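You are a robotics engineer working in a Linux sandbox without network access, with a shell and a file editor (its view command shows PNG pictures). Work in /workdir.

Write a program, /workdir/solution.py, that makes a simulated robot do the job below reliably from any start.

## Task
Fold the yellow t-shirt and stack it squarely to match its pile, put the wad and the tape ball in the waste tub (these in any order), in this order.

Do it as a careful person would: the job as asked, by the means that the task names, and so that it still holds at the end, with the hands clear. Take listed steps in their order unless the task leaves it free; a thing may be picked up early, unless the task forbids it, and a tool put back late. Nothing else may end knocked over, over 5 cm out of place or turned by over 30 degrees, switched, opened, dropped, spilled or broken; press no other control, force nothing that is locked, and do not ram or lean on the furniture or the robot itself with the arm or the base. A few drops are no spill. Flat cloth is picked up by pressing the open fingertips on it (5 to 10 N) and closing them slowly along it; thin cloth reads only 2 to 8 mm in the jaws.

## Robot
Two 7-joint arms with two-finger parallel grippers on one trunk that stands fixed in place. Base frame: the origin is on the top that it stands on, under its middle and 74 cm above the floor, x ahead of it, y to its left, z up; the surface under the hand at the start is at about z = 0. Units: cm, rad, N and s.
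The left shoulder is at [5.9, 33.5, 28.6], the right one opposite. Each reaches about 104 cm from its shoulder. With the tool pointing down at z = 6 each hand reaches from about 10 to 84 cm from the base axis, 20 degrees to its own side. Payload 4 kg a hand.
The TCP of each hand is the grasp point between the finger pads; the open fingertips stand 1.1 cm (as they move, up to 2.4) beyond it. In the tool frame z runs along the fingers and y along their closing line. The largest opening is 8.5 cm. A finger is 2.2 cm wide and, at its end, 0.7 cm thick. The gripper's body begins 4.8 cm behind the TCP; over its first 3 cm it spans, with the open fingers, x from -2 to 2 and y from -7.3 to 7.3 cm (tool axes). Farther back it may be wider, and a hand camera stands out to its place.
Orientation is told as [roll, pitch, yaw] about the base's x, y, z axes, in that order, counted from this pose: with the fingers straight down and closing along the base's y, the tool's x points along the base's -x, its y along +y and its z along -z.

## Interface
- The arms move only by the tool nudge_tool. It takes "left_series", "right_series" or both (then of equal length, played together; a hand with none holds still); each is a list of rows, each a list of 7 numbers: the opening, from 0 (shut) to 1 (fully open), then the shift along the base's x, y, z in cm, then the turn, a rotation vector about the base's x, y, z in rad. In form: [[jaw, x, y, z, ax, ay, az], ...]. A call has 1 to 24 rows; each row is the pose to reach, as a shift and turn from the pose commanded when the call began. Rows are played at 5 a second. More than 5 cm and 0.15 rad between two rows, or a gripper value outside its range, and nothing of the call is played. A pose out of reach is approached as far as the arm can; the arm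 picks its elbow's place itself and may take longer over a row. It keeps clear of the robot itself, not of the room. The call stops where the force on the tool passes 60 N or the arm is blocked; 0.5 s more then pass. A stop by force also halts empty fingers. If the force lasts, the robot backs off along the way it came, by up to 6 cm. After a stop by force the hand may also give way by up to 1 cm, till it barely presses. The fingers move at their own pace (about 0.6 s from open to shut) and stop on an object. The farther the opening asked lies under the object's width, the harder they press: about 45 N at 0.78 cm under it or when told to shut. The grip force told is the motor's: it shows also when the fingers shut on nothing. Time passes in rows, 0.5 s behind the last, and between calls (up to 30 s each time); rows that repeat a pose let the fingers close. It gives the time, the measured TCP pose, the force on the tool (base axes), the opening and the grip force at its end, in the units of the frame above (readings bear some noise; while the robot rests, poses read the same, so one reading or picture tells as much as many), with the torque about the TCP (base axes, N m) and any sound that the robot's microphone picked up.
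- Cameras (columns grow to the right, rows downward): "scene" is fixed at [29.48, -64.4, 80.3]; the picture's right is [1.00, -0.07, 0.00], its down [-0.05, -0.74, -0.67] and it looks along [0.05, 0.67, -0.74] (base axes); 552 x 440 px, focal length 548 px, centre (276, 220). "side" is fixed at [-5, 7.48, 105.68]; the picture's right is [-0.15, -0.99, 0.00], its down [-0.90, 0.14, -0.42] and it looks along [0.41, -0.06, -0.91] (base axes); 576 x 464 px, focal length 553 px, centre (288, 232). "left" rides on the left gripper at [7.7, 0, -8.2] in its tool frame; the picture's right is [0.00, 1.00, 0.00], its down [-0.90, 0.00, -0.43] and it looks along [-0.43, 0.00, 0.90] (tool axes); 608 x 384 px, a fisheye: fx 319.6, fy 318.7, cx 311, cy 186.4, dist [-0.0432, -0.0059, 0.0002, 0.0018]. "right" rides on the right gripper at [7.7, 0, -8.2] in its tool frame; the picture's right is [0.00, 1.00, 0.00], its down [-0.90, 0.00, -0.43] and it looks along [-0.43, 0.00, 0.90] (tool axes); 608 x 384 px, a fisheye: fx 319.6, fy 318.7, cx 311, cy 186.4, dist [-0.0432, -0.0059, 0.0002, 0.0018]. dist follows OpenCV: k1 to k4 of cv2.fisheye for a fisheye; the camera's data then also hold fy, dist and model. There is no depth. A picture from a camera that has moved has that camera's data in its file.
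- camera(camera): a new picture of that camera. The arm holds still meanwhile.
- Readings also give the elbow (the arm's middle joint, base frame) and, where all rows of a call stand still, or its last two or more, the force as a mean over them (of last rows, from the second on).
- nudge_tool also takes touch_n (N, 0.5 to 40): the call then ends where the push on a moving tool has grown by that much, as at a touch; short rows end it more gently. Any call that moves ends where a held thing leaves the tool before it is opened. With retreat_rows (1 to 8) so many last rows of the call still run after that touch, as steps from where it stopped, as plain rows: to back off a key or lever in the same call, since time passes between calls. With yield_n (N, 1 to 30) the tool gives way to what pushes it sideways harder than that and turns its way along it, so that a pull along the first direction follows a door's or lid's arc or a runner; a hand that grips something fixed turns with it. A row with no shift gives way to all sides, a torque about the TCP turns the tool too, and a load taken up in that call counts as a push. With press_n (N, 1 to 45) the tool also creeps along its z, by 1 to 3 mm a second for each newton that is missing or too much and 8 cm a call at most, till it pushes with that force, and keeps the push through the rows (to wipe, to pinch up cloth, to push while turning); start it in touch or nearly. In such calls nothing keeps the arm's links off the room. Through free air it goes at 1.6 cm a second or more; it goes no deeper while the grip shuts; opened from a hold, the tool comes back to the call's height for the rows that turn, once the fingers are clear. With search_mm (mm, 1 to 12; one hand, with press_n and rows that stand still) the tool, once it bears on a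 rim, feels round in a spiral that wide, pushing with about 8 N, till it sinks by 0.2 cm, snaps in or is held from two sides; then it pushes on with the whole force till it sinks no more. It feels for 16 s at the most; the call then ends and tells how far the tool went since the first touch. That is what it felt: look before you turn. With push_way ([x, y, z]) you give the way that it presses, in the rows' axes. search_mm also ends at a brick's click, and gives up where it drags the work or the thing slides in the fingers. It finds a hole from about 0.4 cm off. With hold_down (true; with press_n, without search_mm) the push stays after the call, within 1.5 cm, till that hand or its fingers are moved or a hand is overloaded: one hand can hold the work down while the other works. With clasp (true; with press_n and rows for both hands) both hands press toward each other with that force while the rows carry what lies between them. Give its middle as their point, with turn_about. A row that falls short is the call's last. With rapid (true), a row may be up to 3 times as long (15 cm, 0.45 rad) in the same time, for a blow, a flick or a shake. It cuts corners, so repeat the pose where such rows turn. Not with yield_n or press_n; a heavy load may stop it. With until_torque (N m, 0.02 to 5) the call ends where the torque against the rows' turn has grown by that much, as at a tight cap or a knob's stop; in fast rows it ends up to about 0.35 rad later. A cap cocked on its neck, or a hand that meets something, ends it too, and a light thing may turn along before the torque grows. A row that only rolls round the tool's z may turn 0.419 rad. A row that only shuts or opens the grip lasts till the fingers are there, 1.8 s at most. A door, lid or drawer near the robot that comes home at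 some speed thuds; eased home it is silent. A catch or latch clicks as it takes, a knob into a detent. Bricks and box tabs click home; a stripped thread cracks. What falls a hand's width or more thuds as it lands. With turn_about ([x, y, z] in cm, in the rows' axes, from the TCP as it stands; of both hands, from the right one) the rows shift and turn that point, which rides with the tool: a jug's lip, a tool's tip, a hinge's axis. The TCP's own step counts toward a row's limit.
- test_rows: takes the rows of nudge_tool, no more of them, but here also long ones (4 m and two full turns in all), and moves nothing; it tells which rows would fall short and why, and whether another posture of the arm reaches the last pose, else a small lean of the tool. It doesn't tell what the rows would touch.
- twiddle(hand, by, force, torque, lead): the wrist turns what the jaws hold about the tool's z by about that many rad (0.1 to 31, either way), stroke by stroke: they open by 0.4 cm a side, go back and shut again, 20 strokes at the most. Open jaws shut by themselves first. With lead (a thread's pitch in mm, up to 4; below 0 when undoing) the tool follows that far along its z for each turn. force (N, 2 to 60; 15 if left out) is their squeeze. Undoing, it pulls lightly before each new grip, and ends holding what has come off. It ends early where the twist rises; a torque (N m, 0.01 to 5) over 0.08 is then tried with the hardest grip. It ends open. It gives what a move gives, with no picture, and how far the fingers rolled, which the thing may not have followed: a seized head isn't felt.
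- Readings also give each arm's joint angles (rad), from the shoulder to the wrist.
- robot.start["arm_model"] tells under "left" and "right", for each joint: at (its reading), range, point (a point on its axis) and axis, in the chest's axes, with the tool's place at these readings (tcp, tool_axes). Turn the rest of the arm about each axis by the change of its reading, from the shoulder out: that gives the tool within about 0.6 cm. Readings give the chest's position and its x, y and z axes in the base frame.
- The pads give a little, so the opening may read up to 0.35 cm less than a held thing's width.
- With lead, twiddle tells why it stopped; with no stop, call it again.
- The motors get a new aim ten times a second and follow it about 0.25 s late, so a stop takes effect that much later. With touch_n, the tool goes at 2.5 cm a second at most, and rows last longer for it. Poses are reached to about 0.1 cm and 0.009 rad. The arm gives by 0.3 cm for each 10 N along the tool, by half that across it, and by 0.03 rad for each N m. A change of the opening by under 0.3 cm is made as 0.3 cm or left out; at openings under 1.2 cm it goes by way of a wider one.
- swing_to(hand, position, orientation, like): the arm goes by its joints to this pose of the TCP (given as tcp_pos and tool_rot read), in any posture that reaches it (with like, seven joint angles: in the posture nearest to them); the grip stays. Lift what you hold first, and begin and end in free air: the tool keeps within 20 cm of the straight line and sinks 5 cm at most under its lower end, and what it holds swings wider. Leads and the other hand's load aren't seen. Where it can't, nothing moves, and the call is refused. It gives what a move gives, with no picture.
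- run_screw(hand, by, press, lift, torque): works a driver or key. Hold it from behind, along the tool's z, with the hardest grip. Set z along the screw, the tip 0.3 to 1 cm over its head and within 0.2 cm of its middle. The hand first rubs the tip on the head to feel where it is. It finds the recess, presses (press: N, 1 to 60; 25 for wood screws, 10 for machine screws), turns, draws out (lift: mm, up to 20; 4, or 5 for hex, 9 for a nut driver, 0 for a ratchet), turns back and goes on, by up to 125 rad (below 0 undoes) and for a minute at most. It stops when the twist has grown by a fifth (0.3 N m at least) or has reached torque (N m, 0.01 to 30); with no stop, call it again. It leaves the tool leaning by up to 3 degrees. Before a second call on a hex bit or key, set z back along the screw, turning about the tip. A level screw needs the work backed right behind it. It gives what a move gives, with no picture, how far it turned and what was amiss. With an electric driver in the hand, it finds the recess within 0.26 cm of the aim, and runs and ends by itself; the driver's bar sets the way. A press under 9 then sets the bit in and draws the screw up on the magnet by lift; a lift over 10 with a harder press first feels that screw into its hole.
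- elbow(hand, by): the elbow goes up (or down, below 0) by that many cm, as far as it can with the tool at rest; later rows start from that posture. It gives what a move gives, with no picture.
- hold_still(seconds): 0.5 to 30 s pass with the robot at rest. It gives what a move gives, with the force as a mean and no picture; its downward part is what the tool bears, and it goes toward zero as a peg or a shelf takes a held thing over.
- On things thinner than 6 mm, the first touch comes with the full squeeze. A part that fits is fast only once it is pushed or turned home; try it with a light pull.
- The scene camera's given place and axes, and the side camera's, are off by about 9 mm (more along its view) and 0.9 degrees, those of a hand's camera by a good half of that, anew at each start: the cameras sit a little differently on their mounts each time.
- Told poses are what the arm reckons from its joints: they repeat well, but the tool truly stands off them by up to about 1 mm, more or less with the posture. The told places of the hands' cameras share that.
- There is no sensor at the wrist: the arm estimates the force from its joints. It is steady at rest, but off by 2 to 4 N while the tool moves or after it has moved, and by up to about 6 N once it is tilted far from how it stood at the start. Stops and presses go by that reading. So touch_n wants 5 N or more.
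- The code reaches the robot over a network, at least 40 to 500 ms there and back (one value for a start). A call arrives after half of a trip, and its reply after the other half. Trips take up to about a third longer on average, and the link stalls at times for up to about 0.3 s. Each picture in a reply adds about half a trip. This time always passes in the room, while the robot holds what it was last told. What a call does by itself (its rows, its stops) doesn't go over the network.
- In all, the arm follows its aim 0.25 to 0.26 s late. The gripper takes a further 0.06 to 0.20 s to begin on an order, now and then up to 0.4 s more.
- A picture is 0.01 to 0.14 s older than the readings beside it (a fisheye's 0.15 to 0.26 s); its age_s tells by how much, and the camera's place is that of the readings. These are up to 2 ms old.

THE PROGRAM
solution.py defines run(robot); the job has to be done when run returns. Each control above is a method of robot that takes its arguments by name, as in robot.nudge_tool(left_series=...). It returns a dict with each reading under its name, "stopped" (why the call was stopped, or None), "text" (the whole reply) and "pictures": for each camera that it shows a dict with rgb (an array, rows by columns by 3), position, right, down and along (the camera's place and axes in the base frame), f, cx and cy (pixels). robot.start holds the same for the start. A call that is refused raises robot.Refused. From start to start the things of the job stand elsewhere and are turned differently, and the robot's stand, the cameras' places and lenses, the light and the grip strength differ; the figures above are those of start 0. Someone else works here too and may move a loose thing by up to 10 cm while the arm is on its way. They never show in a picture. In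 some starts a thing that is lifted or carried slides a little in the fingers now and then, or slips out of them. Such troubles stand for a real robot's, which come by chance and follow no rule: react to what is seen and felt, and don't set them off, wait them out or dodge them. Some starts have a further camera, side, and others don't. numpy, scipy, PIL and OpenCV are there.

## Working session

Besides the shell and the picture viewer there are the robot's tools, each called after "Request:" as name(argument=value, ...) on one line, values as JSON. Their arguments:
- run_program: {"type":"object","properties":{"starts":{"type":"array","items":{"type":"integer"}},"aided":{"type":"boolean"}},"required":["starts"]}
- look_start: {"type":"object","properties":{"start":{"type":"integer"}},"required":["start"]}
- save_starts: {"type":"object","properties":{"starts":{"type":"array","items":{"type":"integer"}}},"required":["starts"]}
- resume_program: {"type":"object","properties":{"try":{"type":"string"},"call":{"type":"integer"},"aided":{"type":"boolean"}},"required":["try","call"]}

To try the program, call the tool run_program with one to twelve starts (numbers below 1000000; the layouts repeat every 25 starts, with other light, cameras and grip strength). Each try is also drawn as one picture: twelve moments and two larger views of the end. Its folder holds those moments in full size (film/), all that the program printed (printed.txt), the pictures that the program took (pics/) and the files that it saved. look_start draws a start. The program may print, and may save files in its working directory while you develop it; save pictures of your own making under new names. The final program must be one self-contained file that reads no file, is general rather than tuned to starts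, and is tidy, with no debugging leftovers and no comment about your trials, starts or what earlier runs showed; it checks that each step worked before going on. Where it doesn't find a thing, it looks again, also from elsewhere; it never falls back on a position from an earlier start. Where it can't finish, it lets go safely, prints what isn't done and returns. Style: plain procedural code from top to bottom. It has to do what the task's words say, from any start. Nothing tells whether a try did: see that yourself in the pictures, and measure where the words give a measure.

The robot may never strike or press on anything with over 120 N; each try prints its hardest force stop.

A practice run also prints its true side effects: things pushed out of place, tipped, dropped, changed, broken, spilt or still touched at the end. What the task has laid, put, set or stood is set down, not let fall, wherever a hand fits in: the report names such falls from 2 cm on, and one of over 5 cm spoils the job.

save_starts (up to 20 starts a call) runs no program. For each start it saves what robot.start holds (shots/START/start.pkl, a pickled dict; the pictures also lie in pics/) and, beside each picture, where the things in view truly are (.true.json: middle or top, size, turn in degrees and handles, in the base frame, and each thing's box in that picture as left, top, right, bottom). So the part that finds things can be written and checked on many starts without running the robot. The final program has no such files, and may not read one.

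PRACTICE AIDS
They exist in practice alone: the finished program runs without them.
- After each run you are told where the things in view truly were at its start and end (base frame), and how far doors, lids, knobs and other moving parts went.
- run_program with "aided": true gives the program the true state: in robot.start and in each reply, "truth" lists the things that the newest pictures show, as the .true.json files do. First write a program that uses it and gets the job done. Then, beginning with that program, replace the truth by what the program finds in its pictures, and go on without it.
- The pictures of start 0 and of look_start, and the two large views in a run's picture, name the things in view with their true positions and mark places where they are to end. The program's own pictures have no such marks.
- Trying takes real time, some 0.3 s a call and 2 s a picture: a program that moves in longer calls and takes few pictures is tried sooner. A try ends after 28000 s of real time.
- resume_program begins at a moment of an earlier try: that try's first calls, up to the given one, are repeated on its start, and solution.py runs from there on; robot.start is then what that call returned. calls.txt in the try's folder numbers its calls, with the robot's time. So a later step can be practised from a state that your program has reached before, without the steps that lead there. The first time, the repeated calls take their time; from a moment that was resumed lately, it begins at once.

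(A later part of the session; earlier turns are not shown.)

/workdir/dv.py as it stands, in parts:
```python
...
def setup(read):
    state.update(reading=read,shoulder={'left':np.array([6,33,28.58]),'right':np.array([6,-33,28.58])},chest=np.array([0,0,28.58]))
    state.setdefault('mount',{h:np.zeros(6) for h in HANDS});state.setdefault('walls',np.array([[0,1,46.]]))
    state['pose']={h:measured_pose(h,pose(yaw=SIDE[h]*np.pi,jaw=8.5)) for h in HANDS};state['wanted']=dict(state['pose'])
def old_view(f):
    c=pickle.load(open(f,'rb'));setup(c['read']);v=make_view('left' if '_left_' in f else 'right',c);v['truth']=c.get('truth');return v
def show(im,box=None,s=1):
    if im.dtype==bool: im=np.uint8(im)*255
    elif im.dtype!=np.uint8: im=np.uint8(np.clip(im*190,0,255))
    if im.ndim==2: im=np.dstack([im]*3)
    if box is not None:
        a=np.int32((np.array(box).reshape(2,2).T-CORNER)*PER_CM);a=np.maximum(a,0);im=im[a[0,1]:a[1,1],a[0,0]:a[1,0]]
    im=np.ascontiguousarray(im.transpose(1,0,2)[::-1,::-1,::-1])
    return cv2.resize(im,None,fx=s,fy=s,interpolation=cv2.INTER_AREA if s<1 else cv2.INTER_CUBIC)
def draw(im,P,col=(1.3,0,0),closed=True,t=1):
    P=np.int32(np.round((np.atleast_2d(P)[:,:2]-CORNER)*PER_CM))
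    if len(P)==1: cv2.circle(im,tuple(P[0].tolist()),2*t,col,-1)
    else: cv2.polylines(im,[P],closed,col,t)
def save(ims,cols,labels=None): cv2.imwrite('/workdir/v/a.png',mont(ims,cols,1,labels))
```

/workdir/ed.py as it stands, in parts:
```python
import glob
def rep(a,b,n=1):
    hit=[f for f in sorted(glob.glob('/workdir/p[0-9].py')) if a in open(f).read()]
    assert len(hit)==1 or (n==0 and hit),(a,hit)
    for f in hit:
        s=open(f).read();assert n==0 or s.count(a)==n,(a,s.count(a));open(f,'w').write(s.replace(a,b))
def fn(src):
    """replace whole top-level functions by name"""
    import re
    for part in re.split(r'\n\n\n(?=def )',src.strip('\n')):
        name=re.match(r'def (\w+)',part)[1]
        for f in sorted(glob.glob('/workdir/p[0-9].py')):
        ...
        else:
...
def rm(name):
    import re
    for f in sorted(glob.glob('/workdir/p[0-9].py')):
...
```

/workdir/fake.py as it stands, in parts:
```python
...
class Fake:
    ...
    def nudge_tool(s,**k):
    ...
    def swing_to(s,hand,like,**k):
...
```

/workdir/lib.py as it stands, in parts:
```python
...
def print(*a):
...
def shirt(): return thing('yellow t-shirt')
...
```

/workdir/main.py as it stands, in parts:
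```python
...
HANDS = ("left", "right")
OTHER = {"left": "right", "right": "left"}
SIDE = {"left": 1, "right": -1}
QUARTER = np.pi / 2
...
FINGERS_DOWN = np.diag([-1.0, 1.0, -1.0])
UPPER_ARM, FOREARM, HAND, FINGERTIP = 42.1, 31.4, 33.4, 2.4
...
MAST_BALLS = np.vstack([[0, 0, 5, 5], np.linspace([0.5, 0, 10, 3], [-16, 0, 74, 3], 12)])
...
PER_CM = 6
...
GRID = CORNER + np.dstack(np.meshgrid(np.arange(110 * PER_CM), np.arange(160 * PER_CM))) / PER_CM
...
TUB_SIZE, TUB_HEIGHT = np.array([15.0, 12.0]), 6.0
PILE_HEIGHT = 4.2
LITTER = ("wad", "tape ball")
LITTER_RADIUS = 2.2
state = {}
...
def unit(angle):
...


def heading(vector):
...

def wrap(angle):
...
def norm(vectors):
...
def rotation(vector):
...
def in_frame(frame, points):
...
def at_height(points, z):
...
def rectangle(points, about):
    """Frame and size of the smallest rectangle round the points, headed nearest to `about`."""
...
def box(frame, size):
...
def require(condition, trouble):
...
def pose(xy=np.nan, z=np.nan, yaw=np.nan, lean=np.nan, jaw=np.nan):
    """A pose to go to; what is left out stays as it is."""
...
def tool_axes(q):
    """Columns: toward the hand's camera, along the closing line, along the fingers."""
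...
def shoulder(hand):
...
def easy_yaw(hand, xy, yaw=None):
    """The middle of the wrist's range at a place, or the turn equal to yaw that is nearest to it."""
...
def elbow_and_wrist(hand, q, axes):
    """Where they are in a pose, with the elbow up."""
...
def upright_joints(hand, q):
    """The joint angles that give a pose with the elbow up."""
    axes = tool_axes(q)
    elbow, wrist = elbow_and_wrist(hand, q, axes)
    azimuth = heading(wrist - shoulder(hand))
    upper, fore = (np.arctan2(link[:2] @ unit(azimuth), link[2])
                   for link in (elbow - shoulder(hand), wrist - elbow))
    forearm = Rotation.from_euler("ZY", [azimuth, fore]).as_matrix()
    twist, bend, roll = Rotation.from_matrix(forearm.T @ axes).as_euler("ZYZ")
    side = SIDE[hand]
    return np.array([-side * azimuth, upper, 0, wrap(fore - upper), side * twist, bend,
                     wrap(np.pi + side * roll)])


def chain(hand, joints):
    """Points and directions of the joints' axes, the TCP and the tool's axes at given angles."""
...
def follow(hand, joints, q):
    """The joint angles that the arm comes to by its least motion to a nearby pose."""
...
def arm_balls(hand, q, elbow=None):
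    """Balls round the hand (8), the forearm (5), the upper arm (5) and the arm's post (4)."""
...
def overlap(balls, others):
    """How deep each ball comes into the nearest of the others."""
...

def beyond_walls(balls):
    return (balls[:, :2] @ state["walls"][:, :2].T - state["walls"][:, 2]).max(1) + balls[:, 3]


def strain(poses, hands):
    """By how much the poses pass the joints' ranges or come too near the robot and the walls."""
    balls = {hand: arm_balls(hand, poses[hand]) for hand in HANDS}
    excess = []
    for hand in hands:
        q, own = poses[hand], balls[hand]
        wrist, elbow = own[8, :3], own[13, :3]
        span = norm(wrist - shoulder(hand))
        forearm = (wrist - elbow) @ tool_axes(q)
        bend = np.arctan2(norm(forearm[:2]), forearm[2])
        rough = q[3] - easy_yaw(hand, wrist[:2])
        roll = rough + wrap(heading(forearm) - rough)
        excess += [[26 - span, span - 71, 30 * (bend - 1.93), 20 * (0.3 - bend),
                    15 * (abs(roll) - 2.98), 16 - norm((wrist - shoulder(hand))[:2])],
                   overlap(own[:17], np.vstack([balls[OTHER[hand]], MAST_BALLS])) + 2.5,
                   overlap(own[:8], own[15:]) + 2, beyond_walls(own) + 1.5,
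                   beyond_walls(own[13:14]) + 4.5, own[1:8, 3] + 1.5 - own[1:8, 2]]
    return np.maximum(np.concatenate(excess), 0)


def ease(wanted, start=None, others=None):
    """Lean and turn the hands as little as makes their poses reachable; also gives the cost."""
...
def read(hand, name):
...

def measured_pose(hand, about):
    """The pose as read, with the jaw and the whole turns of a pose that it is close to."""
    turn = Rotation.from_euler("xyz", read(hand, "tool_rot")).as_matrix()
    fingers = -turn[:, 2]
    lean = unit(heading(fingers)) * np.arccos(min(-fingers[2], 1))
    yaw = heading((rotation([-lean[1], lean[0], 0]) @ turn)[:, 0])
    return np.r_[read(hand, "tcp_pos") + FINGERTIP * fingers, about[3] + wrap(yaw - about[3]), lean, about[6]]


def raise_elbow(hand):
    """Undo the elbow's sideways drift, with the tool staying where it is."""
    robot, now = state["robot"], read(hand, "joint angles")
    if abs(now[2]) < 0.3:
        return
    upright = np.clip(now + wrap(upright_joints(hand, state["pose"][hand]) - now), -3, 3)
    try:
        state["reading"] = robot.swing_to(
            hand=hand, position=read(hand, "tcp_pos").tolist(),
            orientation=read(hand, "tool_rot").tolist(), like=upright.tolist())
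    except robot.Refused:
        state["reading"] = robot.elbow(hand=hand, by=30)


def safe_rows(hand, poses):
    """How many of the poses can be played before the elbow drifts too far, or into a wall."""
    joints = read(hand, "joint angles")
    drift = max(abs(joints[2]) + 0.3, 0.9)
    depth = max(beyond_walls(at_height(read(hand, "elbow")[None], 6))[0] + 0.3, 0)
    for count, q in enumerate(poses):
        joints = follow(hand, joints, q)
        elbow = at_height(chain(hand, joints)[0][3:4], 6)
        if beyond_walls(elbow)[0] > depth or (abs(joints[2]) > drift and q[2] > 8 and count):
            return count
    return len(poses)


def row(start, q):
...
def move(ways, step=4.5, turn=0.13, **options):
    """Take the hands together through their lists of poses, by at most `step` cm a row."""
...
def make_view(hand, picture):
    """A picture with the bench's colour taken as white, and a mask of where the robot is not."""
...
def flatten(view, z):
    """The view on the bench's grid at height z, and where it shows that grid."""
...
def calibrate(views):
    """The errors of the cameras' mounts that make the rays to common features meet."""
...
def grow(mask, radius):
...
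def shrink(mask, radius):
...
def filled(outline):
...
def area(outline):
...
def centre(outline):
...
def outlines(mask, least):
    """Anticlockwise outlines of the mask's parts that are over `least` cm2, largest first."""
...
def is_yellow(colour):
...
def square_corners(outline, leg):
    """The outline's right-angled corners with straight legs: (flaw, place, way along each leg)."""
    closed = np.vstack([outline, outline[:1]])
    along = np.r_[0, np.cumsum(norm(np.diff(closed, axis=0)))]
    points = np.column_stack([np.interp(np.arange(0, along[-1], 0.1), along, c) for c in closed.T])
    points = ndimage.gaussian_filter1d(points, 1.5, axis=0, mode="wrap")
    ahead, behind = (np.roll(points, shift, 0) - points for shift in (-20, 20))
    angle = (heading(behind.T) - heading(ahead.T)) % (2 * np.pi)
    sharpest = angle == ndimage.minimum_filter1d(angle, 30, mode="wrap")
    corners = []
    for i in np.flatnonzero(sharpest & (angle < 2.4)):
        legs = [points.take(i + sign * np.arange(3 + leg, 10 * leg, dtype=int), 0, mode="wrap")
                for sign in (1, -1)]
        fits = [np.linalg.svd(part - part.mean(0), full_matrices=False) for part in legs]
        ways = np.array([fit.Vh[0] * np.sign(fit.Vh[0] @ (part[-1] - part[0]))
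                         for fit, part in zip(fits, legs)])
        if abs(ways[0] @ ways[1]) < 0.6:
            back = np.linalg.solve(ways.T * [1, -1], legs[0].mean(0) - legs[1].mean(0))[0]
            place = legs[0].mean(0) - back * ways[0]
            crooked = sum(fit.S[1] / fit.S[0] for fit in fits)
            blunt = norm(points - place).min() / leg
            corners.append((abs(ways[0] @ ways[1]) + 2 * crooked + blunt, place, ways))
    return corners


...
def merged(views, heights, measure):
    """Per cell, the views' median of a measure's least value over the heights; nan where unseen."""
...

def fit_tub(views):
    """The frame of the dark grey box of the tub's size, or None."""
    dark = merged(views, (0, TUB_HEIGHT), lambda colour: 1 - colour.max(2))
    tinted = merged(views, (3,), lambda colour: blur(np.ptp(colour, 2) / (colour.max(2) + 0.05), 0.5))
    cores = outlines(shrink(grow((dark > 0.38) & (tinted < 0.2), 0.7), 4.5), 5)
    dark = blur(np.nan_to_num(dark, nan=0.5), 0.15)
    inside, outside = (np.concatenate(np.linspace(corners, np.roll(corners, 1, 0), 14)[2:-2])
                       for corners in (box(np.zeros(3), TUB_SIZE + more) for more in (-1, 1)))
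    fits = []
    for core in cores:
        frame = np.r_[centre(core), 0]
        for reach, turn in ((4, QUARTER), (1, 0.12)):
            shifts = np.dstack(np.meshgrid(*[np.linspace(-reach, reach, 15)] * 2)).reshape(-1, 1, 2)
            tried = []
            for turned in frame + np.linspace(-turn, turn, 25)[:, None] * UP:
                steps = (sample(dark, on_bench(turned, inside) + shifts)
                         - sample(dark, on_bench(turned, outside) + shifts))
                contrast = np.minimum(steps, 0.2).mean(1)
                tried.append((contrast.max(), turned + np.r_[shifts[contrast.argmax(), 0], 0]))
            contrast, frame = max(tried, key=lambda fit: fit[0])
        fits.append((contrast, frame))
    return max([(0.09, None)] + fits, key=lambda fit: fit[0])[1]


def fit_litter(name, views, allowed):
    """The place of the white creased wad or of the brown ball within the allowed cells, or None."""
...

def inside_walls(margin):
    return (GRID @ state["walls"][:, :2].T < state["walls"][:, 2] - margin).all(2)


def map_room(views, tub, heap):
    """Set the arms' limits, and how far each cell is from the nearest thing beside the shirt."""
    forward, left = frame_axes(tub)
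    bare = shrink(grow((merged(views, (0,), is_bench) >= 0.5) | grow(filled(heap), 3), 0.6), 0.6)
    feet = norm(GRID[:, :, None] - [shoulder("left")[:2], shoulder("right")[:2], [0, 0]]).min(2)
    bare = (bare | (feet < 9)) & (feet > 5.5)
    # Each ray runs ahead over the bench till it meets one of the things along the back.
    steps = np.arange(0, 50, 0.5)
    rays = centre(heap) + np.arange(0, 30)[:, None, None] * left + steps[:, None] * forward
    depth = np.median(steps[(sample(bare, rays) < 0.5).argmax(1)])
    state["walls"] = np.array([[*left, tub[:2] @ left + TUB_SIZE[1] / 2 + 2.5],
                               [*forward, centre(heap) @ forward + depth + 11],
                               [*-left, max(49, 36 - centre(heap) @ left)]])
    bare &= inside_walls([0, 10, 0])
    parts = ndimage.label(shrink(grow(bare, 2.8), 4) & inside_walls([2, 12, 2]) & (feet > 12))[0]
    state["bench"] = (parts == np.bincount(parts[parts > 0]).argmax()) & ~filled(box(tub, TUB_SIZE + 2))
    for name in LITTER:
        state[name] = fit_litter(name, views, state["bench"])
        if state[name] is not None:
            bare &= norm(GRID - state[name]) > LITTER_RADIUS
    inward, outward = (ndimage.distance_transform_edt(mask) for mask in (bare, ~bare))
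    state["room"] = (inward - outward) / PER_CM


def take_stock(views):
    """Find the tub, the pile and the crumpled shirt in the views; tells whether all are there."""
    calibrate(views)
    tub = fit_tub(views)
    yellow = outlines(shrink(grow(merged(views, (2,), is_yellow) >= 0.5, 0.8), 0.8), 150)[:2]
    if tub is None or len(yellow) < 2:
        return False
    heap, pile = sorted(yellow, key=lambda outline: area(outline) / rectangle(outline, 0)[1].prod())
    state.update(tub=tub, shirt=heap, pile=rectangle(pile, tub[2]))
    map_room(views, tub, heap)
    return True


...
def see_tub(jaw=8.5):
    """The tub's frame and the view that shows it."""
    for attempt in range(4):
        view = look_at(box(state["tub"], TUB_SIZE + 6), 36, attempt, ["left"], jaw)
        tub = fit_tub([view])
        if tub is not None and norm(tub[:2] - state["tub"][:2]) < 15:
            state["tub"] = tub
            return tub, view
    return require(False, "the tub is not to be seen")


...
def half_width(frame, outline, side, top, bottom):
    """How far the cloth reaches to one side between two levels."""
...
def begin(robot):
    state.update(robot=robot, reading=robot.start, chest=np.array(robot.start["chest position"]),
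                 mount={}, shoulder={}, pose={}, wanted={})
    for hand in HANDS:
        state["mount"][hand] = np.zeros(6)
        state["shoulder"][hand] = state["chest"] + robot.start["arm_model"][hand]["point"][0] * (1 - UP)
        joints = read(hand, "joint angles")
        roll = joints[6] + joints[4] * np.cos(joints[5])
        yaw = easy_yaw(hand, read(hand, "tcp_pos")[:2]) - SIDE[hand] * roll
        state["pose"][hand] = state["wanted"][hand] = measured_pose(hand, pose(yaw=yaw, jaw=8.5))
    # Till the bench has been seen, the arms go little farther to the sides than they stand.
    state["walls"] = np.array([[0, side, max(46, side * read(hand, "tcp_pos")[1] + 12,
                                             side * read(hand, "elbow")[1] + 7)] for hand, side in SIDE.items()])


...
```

View /workdir/v/a.png

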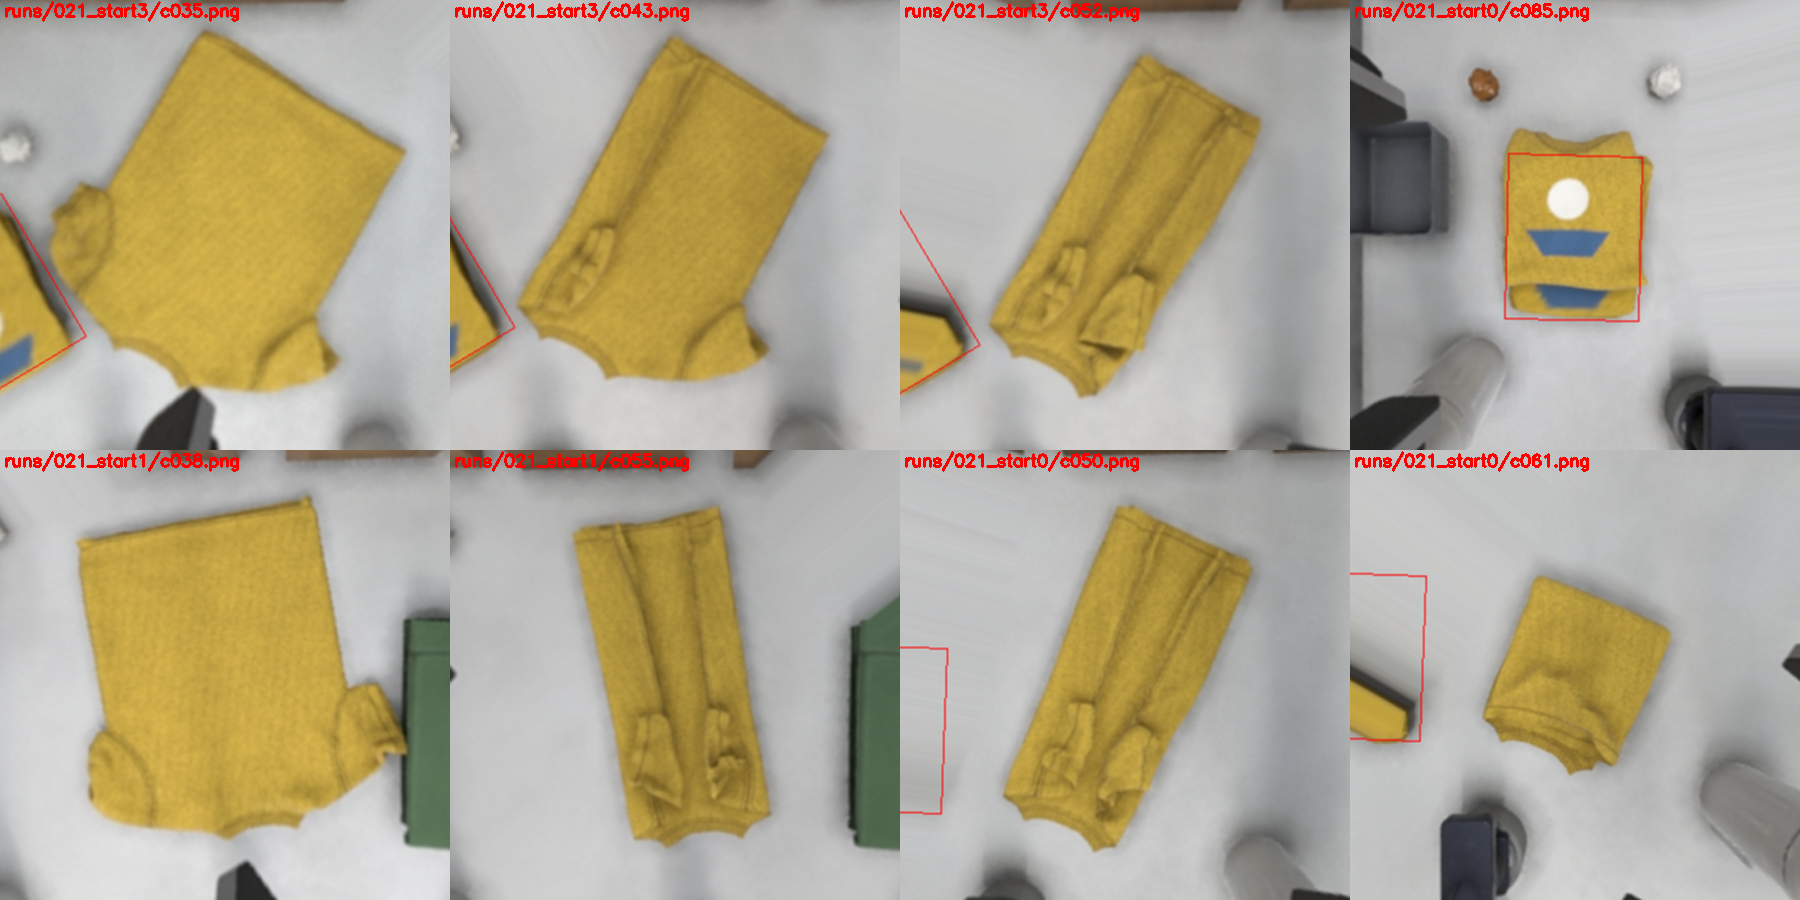

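```bash
cd /workdir && cat > rv.py <<'EOF'
from dv import *
def load(f):
    c=pickle.load(open(f,'rb'));c['rgb']=cv2.imdecode(c['rgb'],1)
    state.update(reading=c['read'],pose=c['pose'],mount=c['mount'],chest=np.array([0,0,28.58]))
    state.setdefault('shoulder',{'left':np.array([6,33,28.58]),'right':np.array([6,-33,28.58])})
    v=make_view(c['hand'],c);v['truth']=c['truth'];return v
def st(run,name,k=0):
    s,a,start=pickle.load(open(sorted(glob.glob(f'runs/{run}/st_*_{name}.pk'))[k],'rb'));state.update(s);return a
def cloth(run,n,z=.3,near=None,pile=False):
    v=load(glob.glob(f'runs/{run}/v{n:03d}?.pk')[0]);col,seen=flatten(v,z);m=shrink(grow(is_yellow(col),.4),.4)
    if not pile: m&=~grow(filled(box(*state['pile'])),1.5)
    o=outlines(m,100);return col,(o[0] if near is None else min(o,key=lambda o:norm(centre(o)-near))),v
def cs(run): return [int(f[-7:-4]) for f in sorted(glob.glob(f'runs/{run}/c[0-9]*.png'))]
def shirt_truth(v): return [t for t in v['truth'] or [] if t['name']=='yellow t-shirt']
EOF
cat > t11.py <<'EOF'
from rv import *
np.set_printoptions(precision=1)
for run in sys.argv[1:]:
    fr,=st(run,'fold_sides')[:1];print(run,state['pile'][1]);n0=int(sorted(glob.glob(f'runs/{run}/st_*_fold_sides.pk'))[0].split('st_')[-1][:3])
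    for n in [n for n in cs(run) if n>=n0][:4]:
        col,o,v=cloth(run,n);P=in_frame(fr,o);top=P[P[:,0]<P[:,0].min()+1.5]
        T=shirt_truth(v);T=T[0] if T else {}
        ex=[in_frame(fr,np.array(x)[...,:2]).round(1).tolist() for k,x in T.items() if k in('corners','collar','top_edge')]
        print(n,'top',P[:,0].min().round(1),np.array([top[:,1].max(),top[:,1].min()]),*[np.array([half_width(fr,o,s,l-1,l+1) for l in(3,6,10,15,20,30,41)]) for s in(1,-1)],*ex)
print(T.keys())
EOF
python t11.py 021_start0 021_start1 021_start3
```

```text
021_start0 [22.1 18.8]
30 top 0.5 [ 6.  -7.4] [11.2 17.1 18.8 19.9 16.2 16.  15.9] [12.1 16.9 20.6 20.9 15.9 15.8 15.8] [[42.8, -15.6], [43.5, 15.8], [8.8, 20.4], [5.0, -14.7]]
40 top 0.8 [ 7.8 -6.9] [ 9.4  9.6  9.6  9.5  9.6 10.1 10.3] [10.9 16.  20.1 21.1 15.2 15.  14.9] [[43.2, -14.5], [43.6, 10.5], [2.5, 9.2], [8.5, -18.1]]
50 top 1.1 [ 6.8 -7.3] [8.8 9.  9.  9.  9.  9.5 9.5] [ 7.7  8.   8.3  8.6  9.1 10.  10.1] [[43.5, -10.3], [44.1, 9.5], [2.7, 8.5], [1.9, -7.0]]
61 top -5.1 [102.5  36.9] [105.7 106.2   0.    0.    0.    0.    0. ] [0. 0. 0. 0. 0. 0. 0.] [[23.1, -9.9], [23.7, 8.7], [3.4, 8.9], [4.5, -9.5]]
021_start1 [22.3 18.9]
38 top 1.1 [ 6.5 -6.1] [10.6 18.7 21.1 20.4 16.9 16.7 16.3] [11.7 17.7 21.6 20.3 15.1 15.5 15.8] [[9.1, -20.7], [43.7, -15.6], [43.8, 16.2], [7.7, 19.1]]
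46 top 0.9 [ 6.4 -5.6] [10.1 10.5 10.4 10.1  9.8  9.7  9.9] [10.5 16.9 23.1 20.4 14.4 14.7 15.1] [[10.2, -20.9], [43.7, -14.9], [44.2, 10.3], [3.4, 10.0]]
55 top 0.9 [ 6.  -6.6] [9.3 9.5 9.3 9.2 9.  9.1 9.2] [ 8.8  9.   9.1  9.1  9.4  9.8 10.3] [[2.9, -9.2], [44.0, -10.3], [44.3, 9.4], [3.1, 9.1]]
66 top 1.3 [ 6.6 -6.5] [ 9.1 11.  10.9 10.4  9.7  0.   0. ] [ 8.8  9.   9.4  9.8 10.2  0.   0. ] [[3.6, -8.9], [23.4, -9.7], [24.3, 9.1], [4.9, 10.6]]
021_start3 [22.1 18.7]
35 top 1.5 [ 6.7 -8.6] [ 9.8 16.4 18.5 19.1 15.5 15.6 15.7] [10.5 16.3 20.6 22.4 16.6 16.2 15.7] [[43.8, -15.7], [43.4, 15.7], [8.4, 17.4], [8.1, -17.7]]
43 top 1.4 [ 7.6 -8.4] [ 9.   9.2  9.2  9.1  9.4 10.  10.2] [10.1 16.  20.3 22.4 16.1 15.6 14.7] [[44.4, -14.5], [44.4, 10.3], [3.5, 8.8], [9.3, -18.3]]
52 top 1.8 [ 6.7 -8.6] [7.9 8.3 8.4 8.3 8.6 9.2 9.4] [ 8.9  9.4 10.3 10.2  9.9 10.3  9.8] [[45.4, -8.6], [44.6, 9.4], [3.7, 7.8], [1.3, -7.4]]
54 top 1.8 [ 6.7 -8.6] [7.9 8.3 8.4 8.4 8.6 9.2 9.5] [ 8.9  9.4 10.3 10.2  9.8 10.3  9.7] [[45.4, -8.6], [44.6, 9.4], [3.7, 7.8], [1.3, -7.4]]
dict_keys(['name', 'centre', 'corners', 'top_z', 'own_corners', 'lies_open', 'neck'])
```

```bash
cd /workdir && cat t7.py | head -40; ls runs/021_start16/*.pk runs/020_start*/v00* | tr '\n' ' '
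```

```text
from dv import *
ims=[]
for n in map(int,sys.argv[1:]):
    V,state['mount']=pickle.load(open(f'runs/010_start{n}/V.pk','rb'));t0=time.time()
    old_view(glob.glob(f'runs/010_start{n}/s001*')[0])
    T={t['name']:t for v in V for t in v['truth'] if 'centre' in t and not(t['name'].startswith('folded') and t['centre'][2]<2)}
    err=lambda n,f:None if f is None else (f[:2]-T[n]['centre'][:2]).round(1)
    M.calibrate=lambda v:None
    ok=take_stock(V);tub=state['tub']
    print(n,ok,round(time.time()-t0),'tub',err('waste tub',tub),np.degrees(tub[2]).round(1),state['walls'][:,2],[err(k,state[k]) for k in LITTER],err('folded yellow t-shirt',state['pile'][0]),state['pile'][1],area(state['shirt'])/rectangle(state['shirt'],0)[1].prod())
    col=np.dstack([np.nan_to_num(merged(V,(0,),lambda c:c[...,i])) for i in range(3)]).astype(np.float32)
    col[state['room']>0]*=[.7,1,.7];col[state['bench']]*=[1,1,1.3];draw(col,box(tub,TUB_SIZE),t=2)
    for fp,st,c in ((mirrored([[11, 19], [20, 19], [42, 17]]),[(40,46,29),(13,32,1.5),(35,28,0)],(0,0,1.3)),(mirrored([[0, 6], [4, 13], [13, 20], [19, 16], [SHIRT_LENGTH + 3, 16]]),[(1, 28, 44), (42, 28, 1), (42.5, 13, 0, 0.15), (7, 13, 3.5, 0.15)],(1.3,0,0))):
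        t0=time.time();tp=T['folded yellow t-shirt'];f=best_place(fp,st,abreast(np.r_[centre(state['shirt']),tub[2]+.8],0,24,0) if len(st)==3 else abreast(f,35,28,0),[] if len(st)==3 else [abreast(np.r_[tp['centre'][:2],np.radians(tp['yaw']+90)],0,14,5.5,.15)]);w=joined([abreast(f,*s) for s in st],2*np.pi)
        print('   ',f[:2],np.degrees(f[2]).round(),round(time.time()-t0),np.array([ease({h:w[h][i] for h in w})[1] for i in range(len(st))]),[(float(d[2]),d[4]) for d in sorted(state['dbg'],key=lambda d:d[2])[:5]],sample(state['room'],on_bench(f,fp)).min().round(1));draw(col,on_bench(f,fp),c,t=2)
    ims.append(show(col,(-15,85,-65,65),.5))
save(ims,4)
runs/020_start0/v000l.pk runs/020_start0/v000r.pk runs/020_start0/v002l.pk runs/020_start0/v003r.pk runs/020_start0/v005l.pk runs/020_start0/v006r.pk runs/020_start0/v008r.pk runs/020_start1/v000l.pk runs/020_start1/v000r.pk runs/020_start1/v003l.pk runs/020_start1/v004r.pk runs/020_start1/v007l.pk runs/020_start1/v008r.pk runs/020_start13/v000l.pk runs/020_start13/v000r.pk runs/020_start13/v003l.pk runs/020_start13/v004r.pk runs/020_start13/v006l.pk runs/020_start13/v007r.pk runs/020_start16/v000l.pk runs/020_start16/v000r.pk runs/020_start16/v003l.pk runs/020_start16/v004r.pk runs/020_start16/v006l.pk runs/020_start16/v007r.pk runs/020_start16/v009r.pk runs/020_start3/v000l.pk runs/020_start3/v000r.pk runs/020_start3/v002l.pk runs/020_start3/v003r.pk runs/020_start3/v005l.pk runs/020_start3/v006r.pk runs/020_start3/v008r.pk runs/020_start8/v000l.pk runs/020_start8/v000r.pk runs/020_start8/v003l.pk runs/020_start8/v004r.pk runs/020_start8/v006l.pk runs/020_start8/v007r.pk runs/020_start8/v009r.pk runs/021_start16/st_007_spread_shirt.pk runs/021_start16/v000l.pk runs/021_start16/v000r.pk runs/021_start16/v003l.pk runs/021_start16/v004r.pk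 runs/021_start16/v006l.pk runs/021_start16/v007r.pk 
```

```bash
cd /workdir && cat > t12.py <<'EOF'
from rv import *
ims=[]
for run in sys.argv[1:]:
    st(run,'spread_shirt');n0=int(sorted(glob.glob(f'runs/{run}/st_*_spread_shirt.pk'))[0].split('st_')[-1][:3]);mt=state['mount']
    V=[load(f) for f in sorted(glob.glob(f'runs/{run}/v*.pk')) if int(f[-7:-4])<=n0];state['mount']=mt
    im=np.nan_to_num(np.dstack([merged(V,(0,),lambda c:c[...,i]) for i in range(3)])).astype(np.float32).copy()
    draw(im,box(state['tub'],TUB_SIZE))
    for w in state['walls']: p=w[:2]*w[2];d=np.array([-w[1],w[0]]);draw(im,np.array([p-200*d,p+200*d]),(0,1,0))
    for o in outlines(state['room']>0,50): draw(im,o,(0,0,1.3))
    ims.append(show(im,s=.62));print(run,np.degrees(state['tub'][2]),len(V))
save(ims,3)
EOF
python t12.py 021_start{0,1,3,8,13,16}
```

```text
021_start0 0.0 6
021_start1 -1.7188733853924696 6
021_start3 -1.1459155902616458 6
021_start8 -0.5729577951308229 6
021_start13 -45.0 6
021_start16 -90.0 6
```

View /workdir/v/a.png

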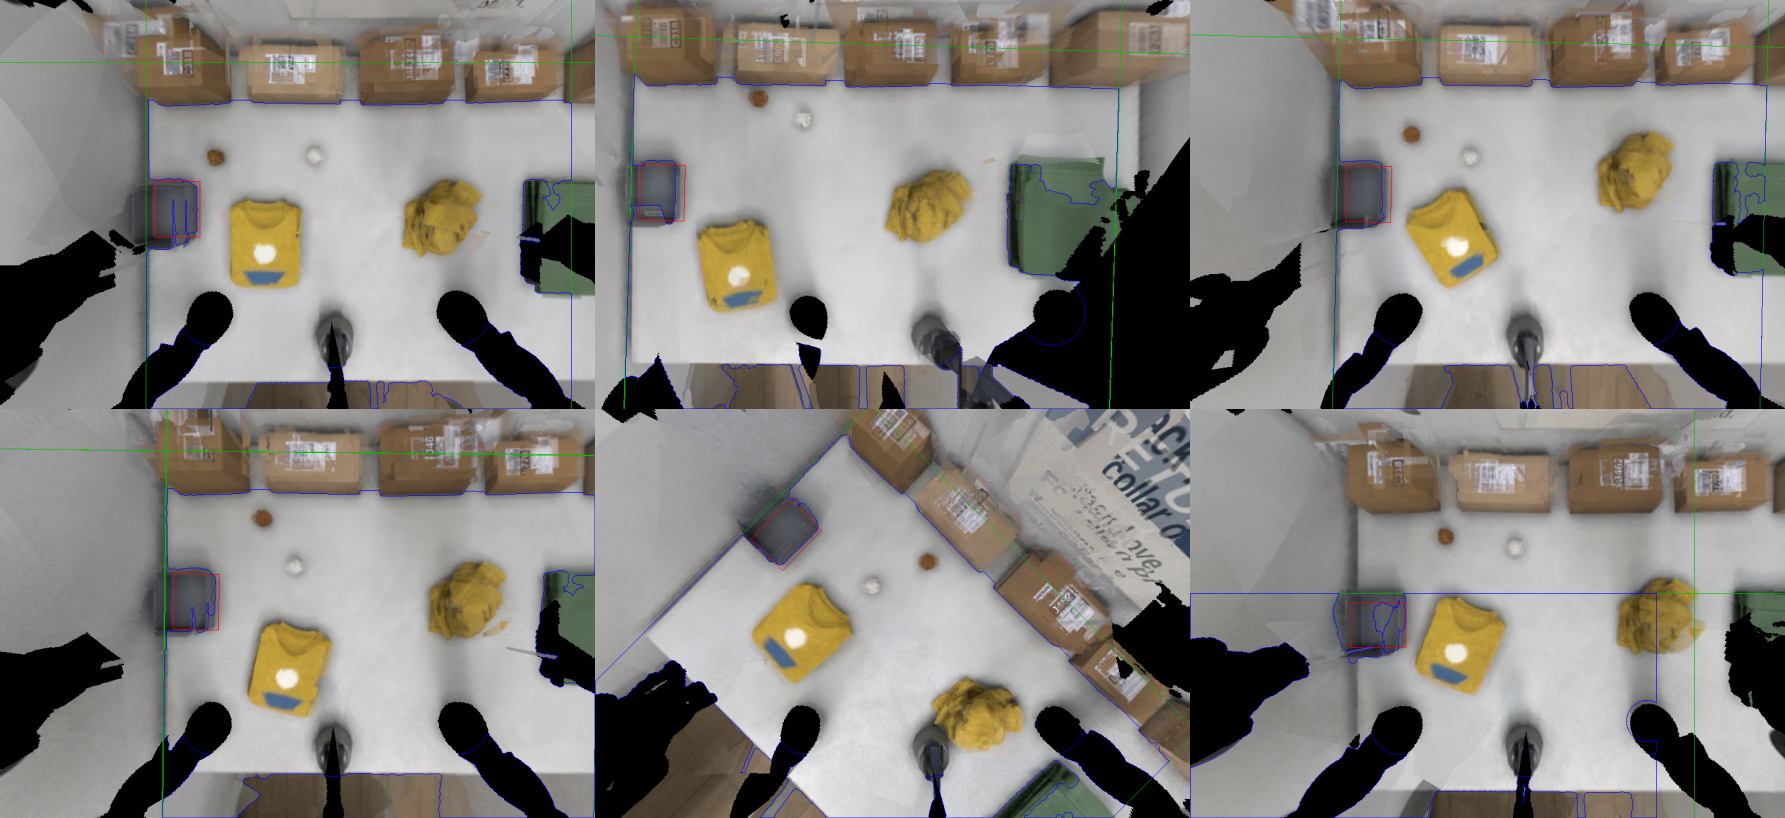

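```bash
cd /workdir && mkdir -p bak && cp p?.py bak/ && cat > e2.py <<'EOF'
from ed import *
fn('''
def strain(poses, hands):
    """By how much the poses pass the joints' ranges or come too near the robot and the room."""
    balls = {hand: arm_balls(hand, poses[hand]) for hand in HANDS}
    excess = []
    for hand in hands:
        q, own = poses[hand], balls[hand]
        wrist, elbow = own[8, :3], own[13, :3]
        span = norm(wrist - shoulder(hand))
        forearm = (wrist - elbow) @ tool_axes(q)
        bend = np.arctan2(norm(forearm[:2]), forearm[2])
        rough = q[3] - easy_yaw(hand, wrist[:2])
        roll = rough + wrap(heading(forearm) - rough)
        sunk = own[1:8, 3] + 1.5 - own[1:8, 2]
        excess += [[26 - span, span - 71, 30 * (bend - 1.93), 20 * (0.3 - bend),
                    15 * (abs(roll) - 2.98), 16 - norm((wrist - shoulder(hand))[:2])],
                   overlap(own[:17], np.vstack([balls[OTHER[hand]], MAST_BALLS])) + 2.5,
                   overlap(own[:8], own[15:]) + 2, beyond(own) + 1.5, beyond(own[13:14]) + 4.5,
                   sunk, 2 * np.minimum(beyond(own[1:8], "parcels") + 1.5, sunk + PARCEL_HEIGHT)]
    return np.maximum(np.concatenate(excess), 0)
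''')
rep('''def beyond_walls(balls):
    return (balls[:, :2] @ state["walls"][:, :2].T - state["walls"][:, 2]).max(1) + balls[:, 3]''','''def beyond(balls, limits="walls"):
    """How far each ball reaches past the limits, which are lines [normal x, normal y, distance]."""
    return (balls[:, :2] @ state[limits][:, :2].T - state[limits][:, 2]).max(1) + balls[:, 3]''')
rep('beyond_walls(','beyond(',0)
rep('PILE_HEIGHT = 4.2','PILE_HEIGHT, PARCEL_HEIGHT = 4.2, 11.0')
rm('swing');rm('raise_elbow')
rep('def measured_pose(hand, about):','def pose_of(hand, about):')
fn('''
def pose_of(hand, joints, tcp, axes, jaw):
    """The pose with this TCP and these axes; the joint angles tell its whole turns."""
    fingers = axes[:, 2]
    lean = unit(heading(fingers)) * np.arccos(min(-fingers[2], 1))
    yaw = heading(-(rotation([-lean[1], lean[0], 0]) @ axes)[:, 0])
    roll = joints[6] + joints[4] * np.cos(joints[5])
    rough = easy_yaw(hand, (tcp - HAND * fingers)[:2]) - SIDE[hand] * roll
    return np.r_[tcp + FINGERTIP * fingers, rough + wrap(yaw - rough), lean, jaw]


def measured_pose(hand, jaw):
    axes = Rotation.from_euler("xyz", read(hand, "tool_rot")).as_matrix() @ FINGERS_DOWN
    return pose_of(hand, read(hand, "joint angles"), read(hand, "tcp_pos"), axes, jaw)


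def swing(hand, q):
    """Turn the arm's joints evenly to a pose with the elbow up; tells whether it got there."""
    if norm((q - state["pose"][hand])[:6]) < 0.2 and abs(read(hand, "joint angles")[2]) < 0.3:
        return True
    robot, axes = state["robot"], tool_axes(q)
    try:
        state["reading"] = robot.swing_to(
            hand=hand, position=(q[:3] - FINGERTIP * axes[:, 2]).tolist(),
            orientation=Rotation.from_matrix(axes @ FINGERS_DOWN).as_euler("xyz").tolist(),
            like=upright_joints(hand, q).tolist())
    except robot.Refused:
        return False
    state["pose"][hand] = measured_pose(hand, state["pose"][hand][6])
    return not state["reading"]["stopped"]


def safe_rows(hand, poses):
    """How many of the poses can be played before the elbow drifts too far, or toward a wall."""
    joints = read(hand, "joint angles")
    drift = max(abs(joints[2]) + 0.3, 0.9)
    for count, q in enumerate(poses):
        joints = follow(hand, joints, q)
        elbows = [chain(hand, joints)[0][3], elbow_and_wrist(hand, q, tool_axes(q))[0]]
        depth, least = beyond(at_height(elbows, 8.5))
        if depth > max(least + 1.5, 0) or (abs(joints[2]) > drift and q[2] > 8 and count):
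            return count
    return len(poses)


def play(steps, **options):
    """Send the poses in as few calls as may be; tells whether the last one was reached."""
    hands, start = list(steps[0]), dict(state["pose"])
    while steps:
        batch = steps[:1] + list(itertools.takewhile(
            lambda step: all(norm((step[h] - start[h])[3:6]) < 2.5 for h in hands), steps[1:24]))
        for hand in hands:
            poses = [step[hand] for step in batch]
            if safe_rows(hand, poses) < len(poses) and state["pose"][hand][2] > 6:
                swing(hand, state["pose"][hand])
            if not safe_rows(hand, poses):
                state["reading"] = state["robot"].elbow(hand=hand, by=30)
            batch = batch[:max(safe_rows(hand, poses), 1)]
        series = {f"{h}_series": [row(start[h], step[h]).tolist() for step in batch] for h in hands}
        state["reading"] = state["robot"].nudge_tool(**series, **options)
        start, steps = batch[-1], steps[len(batch):]
        reached = {hand: measured_pose(hand, start[hand][6]) for hand in hands}
        state["pose"].update(reached)
        if state["reading"]["stopped"] or any(norm((reached[h] - start[h])[:3]) > 1.5 for h in hands):
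            state["wanted"].update(reached)
            return False
    return True


def resting_pose(hand, azimuth):
    xy = shoulder(hand)[:2] + 38 * unit(azimuth)
    return pose(xy, 18, easy_yaw(hand, xy), 0, state["pose"][hand][6])


def route_cost(route):
    """How long and how tight a route of swings, each a hand and its pose, is."""
    poses, cost = dict(state["pose"]), 0
    for hand, q in route:
        path = np.linspace(upright_joints(hand, poses[hand]), upright_joints(hand, q), 14)
        cost += 0.2 + 0.3 * np.ptp(path, 0).max()
        for joints in path[1:-1] if np.ptp(path, 0).max() > 0.05 else []:
            poses[hand] = pose_of(hand, joints, *chain(hand, joints)[2:], 0)
            cost += (strain(poses, [hand])[6:] ** 2).sum() + max(11 - poses[hand][2], 0) ** 2
        poses[hand] = q
    return cost


def travel(goals):
    """Bring the hands to their poses, above the things on the bench and clear of each other."""
    low = [hand for hand in HANDS if state["pose"][hand][2] < 13]
    if low:
        move({hand: [pose(z=14)] for hand in low})
    ends = {**state["pose"], **ease(goals)[0]}
    routes = []
    for first, second in itertools.permutations(HANDS):
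        apart = pose(12 * unit(heading(ends[second] - ends[first])), 4, 0, 0, 0)
        for wait in (state["pose"][second], resting_pose(second, 0), resting_pose(second, SIDE[second] * 0.8),
                     ease({second: ends[second] + apart}, others=ends)[0][second]):
            routes += [[(second, wait), (first, by_way_of), (first, ends[first]), (second, ends[second])]
                       for by_way_of in (ends[first], resting_pose(first, -SIDE[first] * 0.2))]
    require(any(all(swing(*leg) for leg in route) for route in sorted(routes, key=route_cost)[:6]),
            "a hand cannot get to its place")
    if any(state["pose"][hand][6] != q[6] for hand, q in goals.items()):
        play([{hand: np.r_[state["pose"][hand][:6], q[6]] for hand, q in goals.items()}])
    state["wanted"].update(goals)
''')
rep('''    side = SIDE[hand]
    return np.array([-side * azimuth, upper, 0, wrap(fore - upper), side * twist, bend,
                     wrap(np.pi + side * roll)])''','''    side, rough = SIDE[hand], SIDE[hand] * (easy_yaw(hand, wrist[:2]) - q[3])
    return np.array([-side * azimuth, upper, 0, wrap(fore - upper), side * twist, bend,
                     np.clip(rough + wrap(np.pi + side * roll - rough), -3, 3)])''')
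rep('''        joints = read(hand, "joint angles")
        roll = joints[6] + joints[4] * np.cos(joints[5])
        yaw = easy_yaw(hand, read(hand, "tcp_pos")[:2]) - SIDE[hand] * roll
        state["pose"][hand] = state["wanted"][hand] = measured_pose(hand, pose(yaw=yaw, jaw=8.5))
''','''        state["pose"][hand] = state["wanted"][hand] = measured_pose(hand, 8.5)
''')
rep('''side * read(hand, "elbow")[1] + 7)] for hand, side in SIDE.items()])''','''side * read(hand, "elbow")[1] + 7)] for hand, side in SIDE.items()])
    state["parcels"] = np.array([[1, 0, 55]])''')
rep('def fit_tub(views):\n    """The frame of the dark grey box of the tub\'s size, or None."""','def fit_tub(views, about):\n    """The frame of the dark grey box of the tub\'s size that is headed about so, or None."""')
rep('frame = np.r_[centre(core), 0]','frame = np.r_[centre(core), about]')
rep('((4, QUARTER), (1, 0.12))','((4, 0.7), (1, 0.12))')
rep('fit_tub([view])','fit_tub([view], state["tub"][2])')
rep('.mean(0)\n\n\n\ndef inside_walls','.mean(0)\n\n\ndef inside_walls')
fn('''
def inside_walls(margin):
    return (GRID @ state["walls"][:, :2].T < state["walls"][:, 2] - margin).all(2)


def fit_parcels(views):
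    """Heading and distance of the row of parcels: the line along which colour sets in most sharply."""
    cells, rises = GRID[merged(views, (0,), is_grey) < 0.5], []
    for angle in np.radians(np.arange(-70, 70, 0.5)):
        counts, distances = np.histogram(cells @ unit(angle), 280, (30, 100))
        rise = ndimage.gaussian_filter1d(np.float32(counts), 3, order=1)
        rises.append((rise.max(), angle, distances[rise.argmax()]))
    return max(rises)[1:]


def map_room(views, ahead, depth):
    """Set the arms' limits, and how far each cell is from the nearest thing beside the shirt."""
    forward, left, tub, heap = unit(ahead), unit(ahead + QUARTER), state["tub"], state["shirt"]
    state["parcels"] = np.array([[*forward, depth]])
    state["walls"] = np.array([[*left, tub[:2] @ left + TUB_SIZE[1] / 2 + 2.5], [*forward, depth + 11],
                               [*-left, max(49, 36 - centre(heap) @ left)]])
    bare = shrink(grow((merged(views, (0,), is_bench) >= 0.5) | grow(filled(heap), 3), 0.6), 0.6)
    feet = norm(GRID[:, :, None] - [shoulder("left")[:2], shoulder("right")[:2], [0, 0]]).min(2)
    bare = (bare | (feet < 9)) & (feet > 5.5) & inside_walls([0, 11, 0])
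    parts = ndimage.label(shrink(grow(bare, 2.8), 4) & inside_walls([2, 12, 2]) & (feet > 12))[0]
    state["bench"] = (parts == np.bincount(parts[parts > 0]).argmax()) & ~filled(box(tub, TUB_SIZE + 2))
    for name in LITTER:
        state[name] = fit_litter(name, views, state["bench"])
        if state[name] is not None:
            bare &= norm(GRID - state[name]) > LITTER_RADIUS
    inward, outward = (ndimage.distance_transform_edt(mask) for mask in (bare, ~bare))
    state["room"] = (inward - outward) / PER_CM


def take_stock(views):
    """Find the tub, the pile and the crumpled shirt in the views; tells whether all are there."""
    calibrate(views)
    ahead, depth = fit_parcels(views)
    tub = fit_tub(views, ahead)
    yellow = outlines(shrink(grow(merged(views, (2,), is_yellow) >= 0.5, 0.8), 0.8), 150)[:2]
    if tub is None or len(yellow) < 2:
        return False
    heap, pile = sorted(yellow, key=lambda outline: area(outline) / rectangle(outline, 0)[1].prod())
    state.update(tub=tub, shirt=heap, pile=rectangle(pile, ahead))
    map_room(views, ahead, depth)
    return True
''')
EOF
python e2.py && sed -i 's/measured_pose(h,pose(yaw=SIDE\[h\]\*np.pi,jaw=8.5))/measured_pose(h,8.5)/' dv.py && python - <<'EOF'
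from rv import *
s=pickle.load(open('shots/0/start.pkl','rb'));print(np.array(s['arm_model']['left']['range']).T)
M.calibrate=lambda v:None
for n in range(25):
    if not glob.glob(f'runs/010_start{n}/V.pk'): continue
    V,state['mount']=pickle.load(open(f'runs/010_start{n}/V.pk','rb'));old_view(glob.glob(f'runs/010_start{n}/s001*')[0]);t0=time.time()
    print(n,take_stock(V),np.degrees(heading(state['parcels'][0])).round(1),state['walls'][:,2],state['tub'],state['wad'],state['tape ball'],round(time.time()-t0))
for n in (0,1,3,8,13,16):
    run=f'021_start{n}';st(run,'spread_shirt');n0=int(sorted(glob.glob(f'runs/{run}/st_*_spread_shirt.pk'))[0].split('st_')[-1][:3]);mt=state['mount']
    V=[load(f) for f in sorted(glob.glob(f'runs/{run}/v*.pk')) if int(f[-7:-4])<=n0];state['mount']=mt
    print(n,take_stock(V),np.degrees(heading(state['parcels'][0])).round(1),state['walls'][:,2],state['tub'],state['wad'],state['tape ball'])
EOF
```

```text
[[-3.05 -2.2  -3.05  0.03 -3.05 -2.04 -3.05]
 [ 3.05  2.2   3.05  2.53  3.05  2.04  3.05]]
0 True 0.5 [51.   73.25 64.37] [32.57 42.79 -0.02] [47.65  5.37] [47.23 31.56] 12
1 True 0.0 [80.98 78.   49.  ] [38.46 72.48  0.  ] [56.93 32.93] [62.51 45.63] 12
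4 True 0.0 [70.18 78.   49.  ] [37.73 61.68 -0.03] [61.04 28.42] [56.09 41.76] 12
8 True 0.0 [46.99 78.   70.39] [38.07 38.49  0.  ] [47.26 10.25] [59.69 18.61] 11
12 True -45.5 [75.6  52.75 49.  ] [56.63 38.1  -0.81] [44.65 10.57] [56.42 21.12] 11
13 True -44.5 [76.25 53.25 49.  ] [57.27 38.71 -0.83] [42.05 15.12] [48.55  0.61] 11
16 True 0.0 [46.88 73.25 70.4 ] [32.98 38.38 -0.08] [52.22  2.38] [55.27 20.9 ] 9
18 True -45.0 [75.84 53.   49.  ] [56.63 38.6  -0.84] [47.42 20.31] [58.36 10.41] 7
0 True 0.5 [50.33 73.   63.96] [33.63 42.12  0.  ] [47.81  5.26] [47.37 31.26]
1 True 0.0 [80.33 78.   49.  ] [38.14 71.83 -0.03] [57.17 33.52] [62.64 45.71]
3 True 0.5 [50.07 77.75 65.09] [37.76 41.9  -0.02] [47.41 14.32] [53.26 29.83]
8 True 0.0 [45.63 78.   70.4 ] [38.05 37.13 -0.02] [47.35 10.13] [59.72 18.72]
13 True -44.5 [75.28 53.   49.  ] [56.09 38.51 -0.79] [42.21 15.17] [48.58  0.61]
16 True 0.0 [46.89 73.   70.65] [33.13 38.39  0.03] [52.17  2.29] [55.19 20.72]
```

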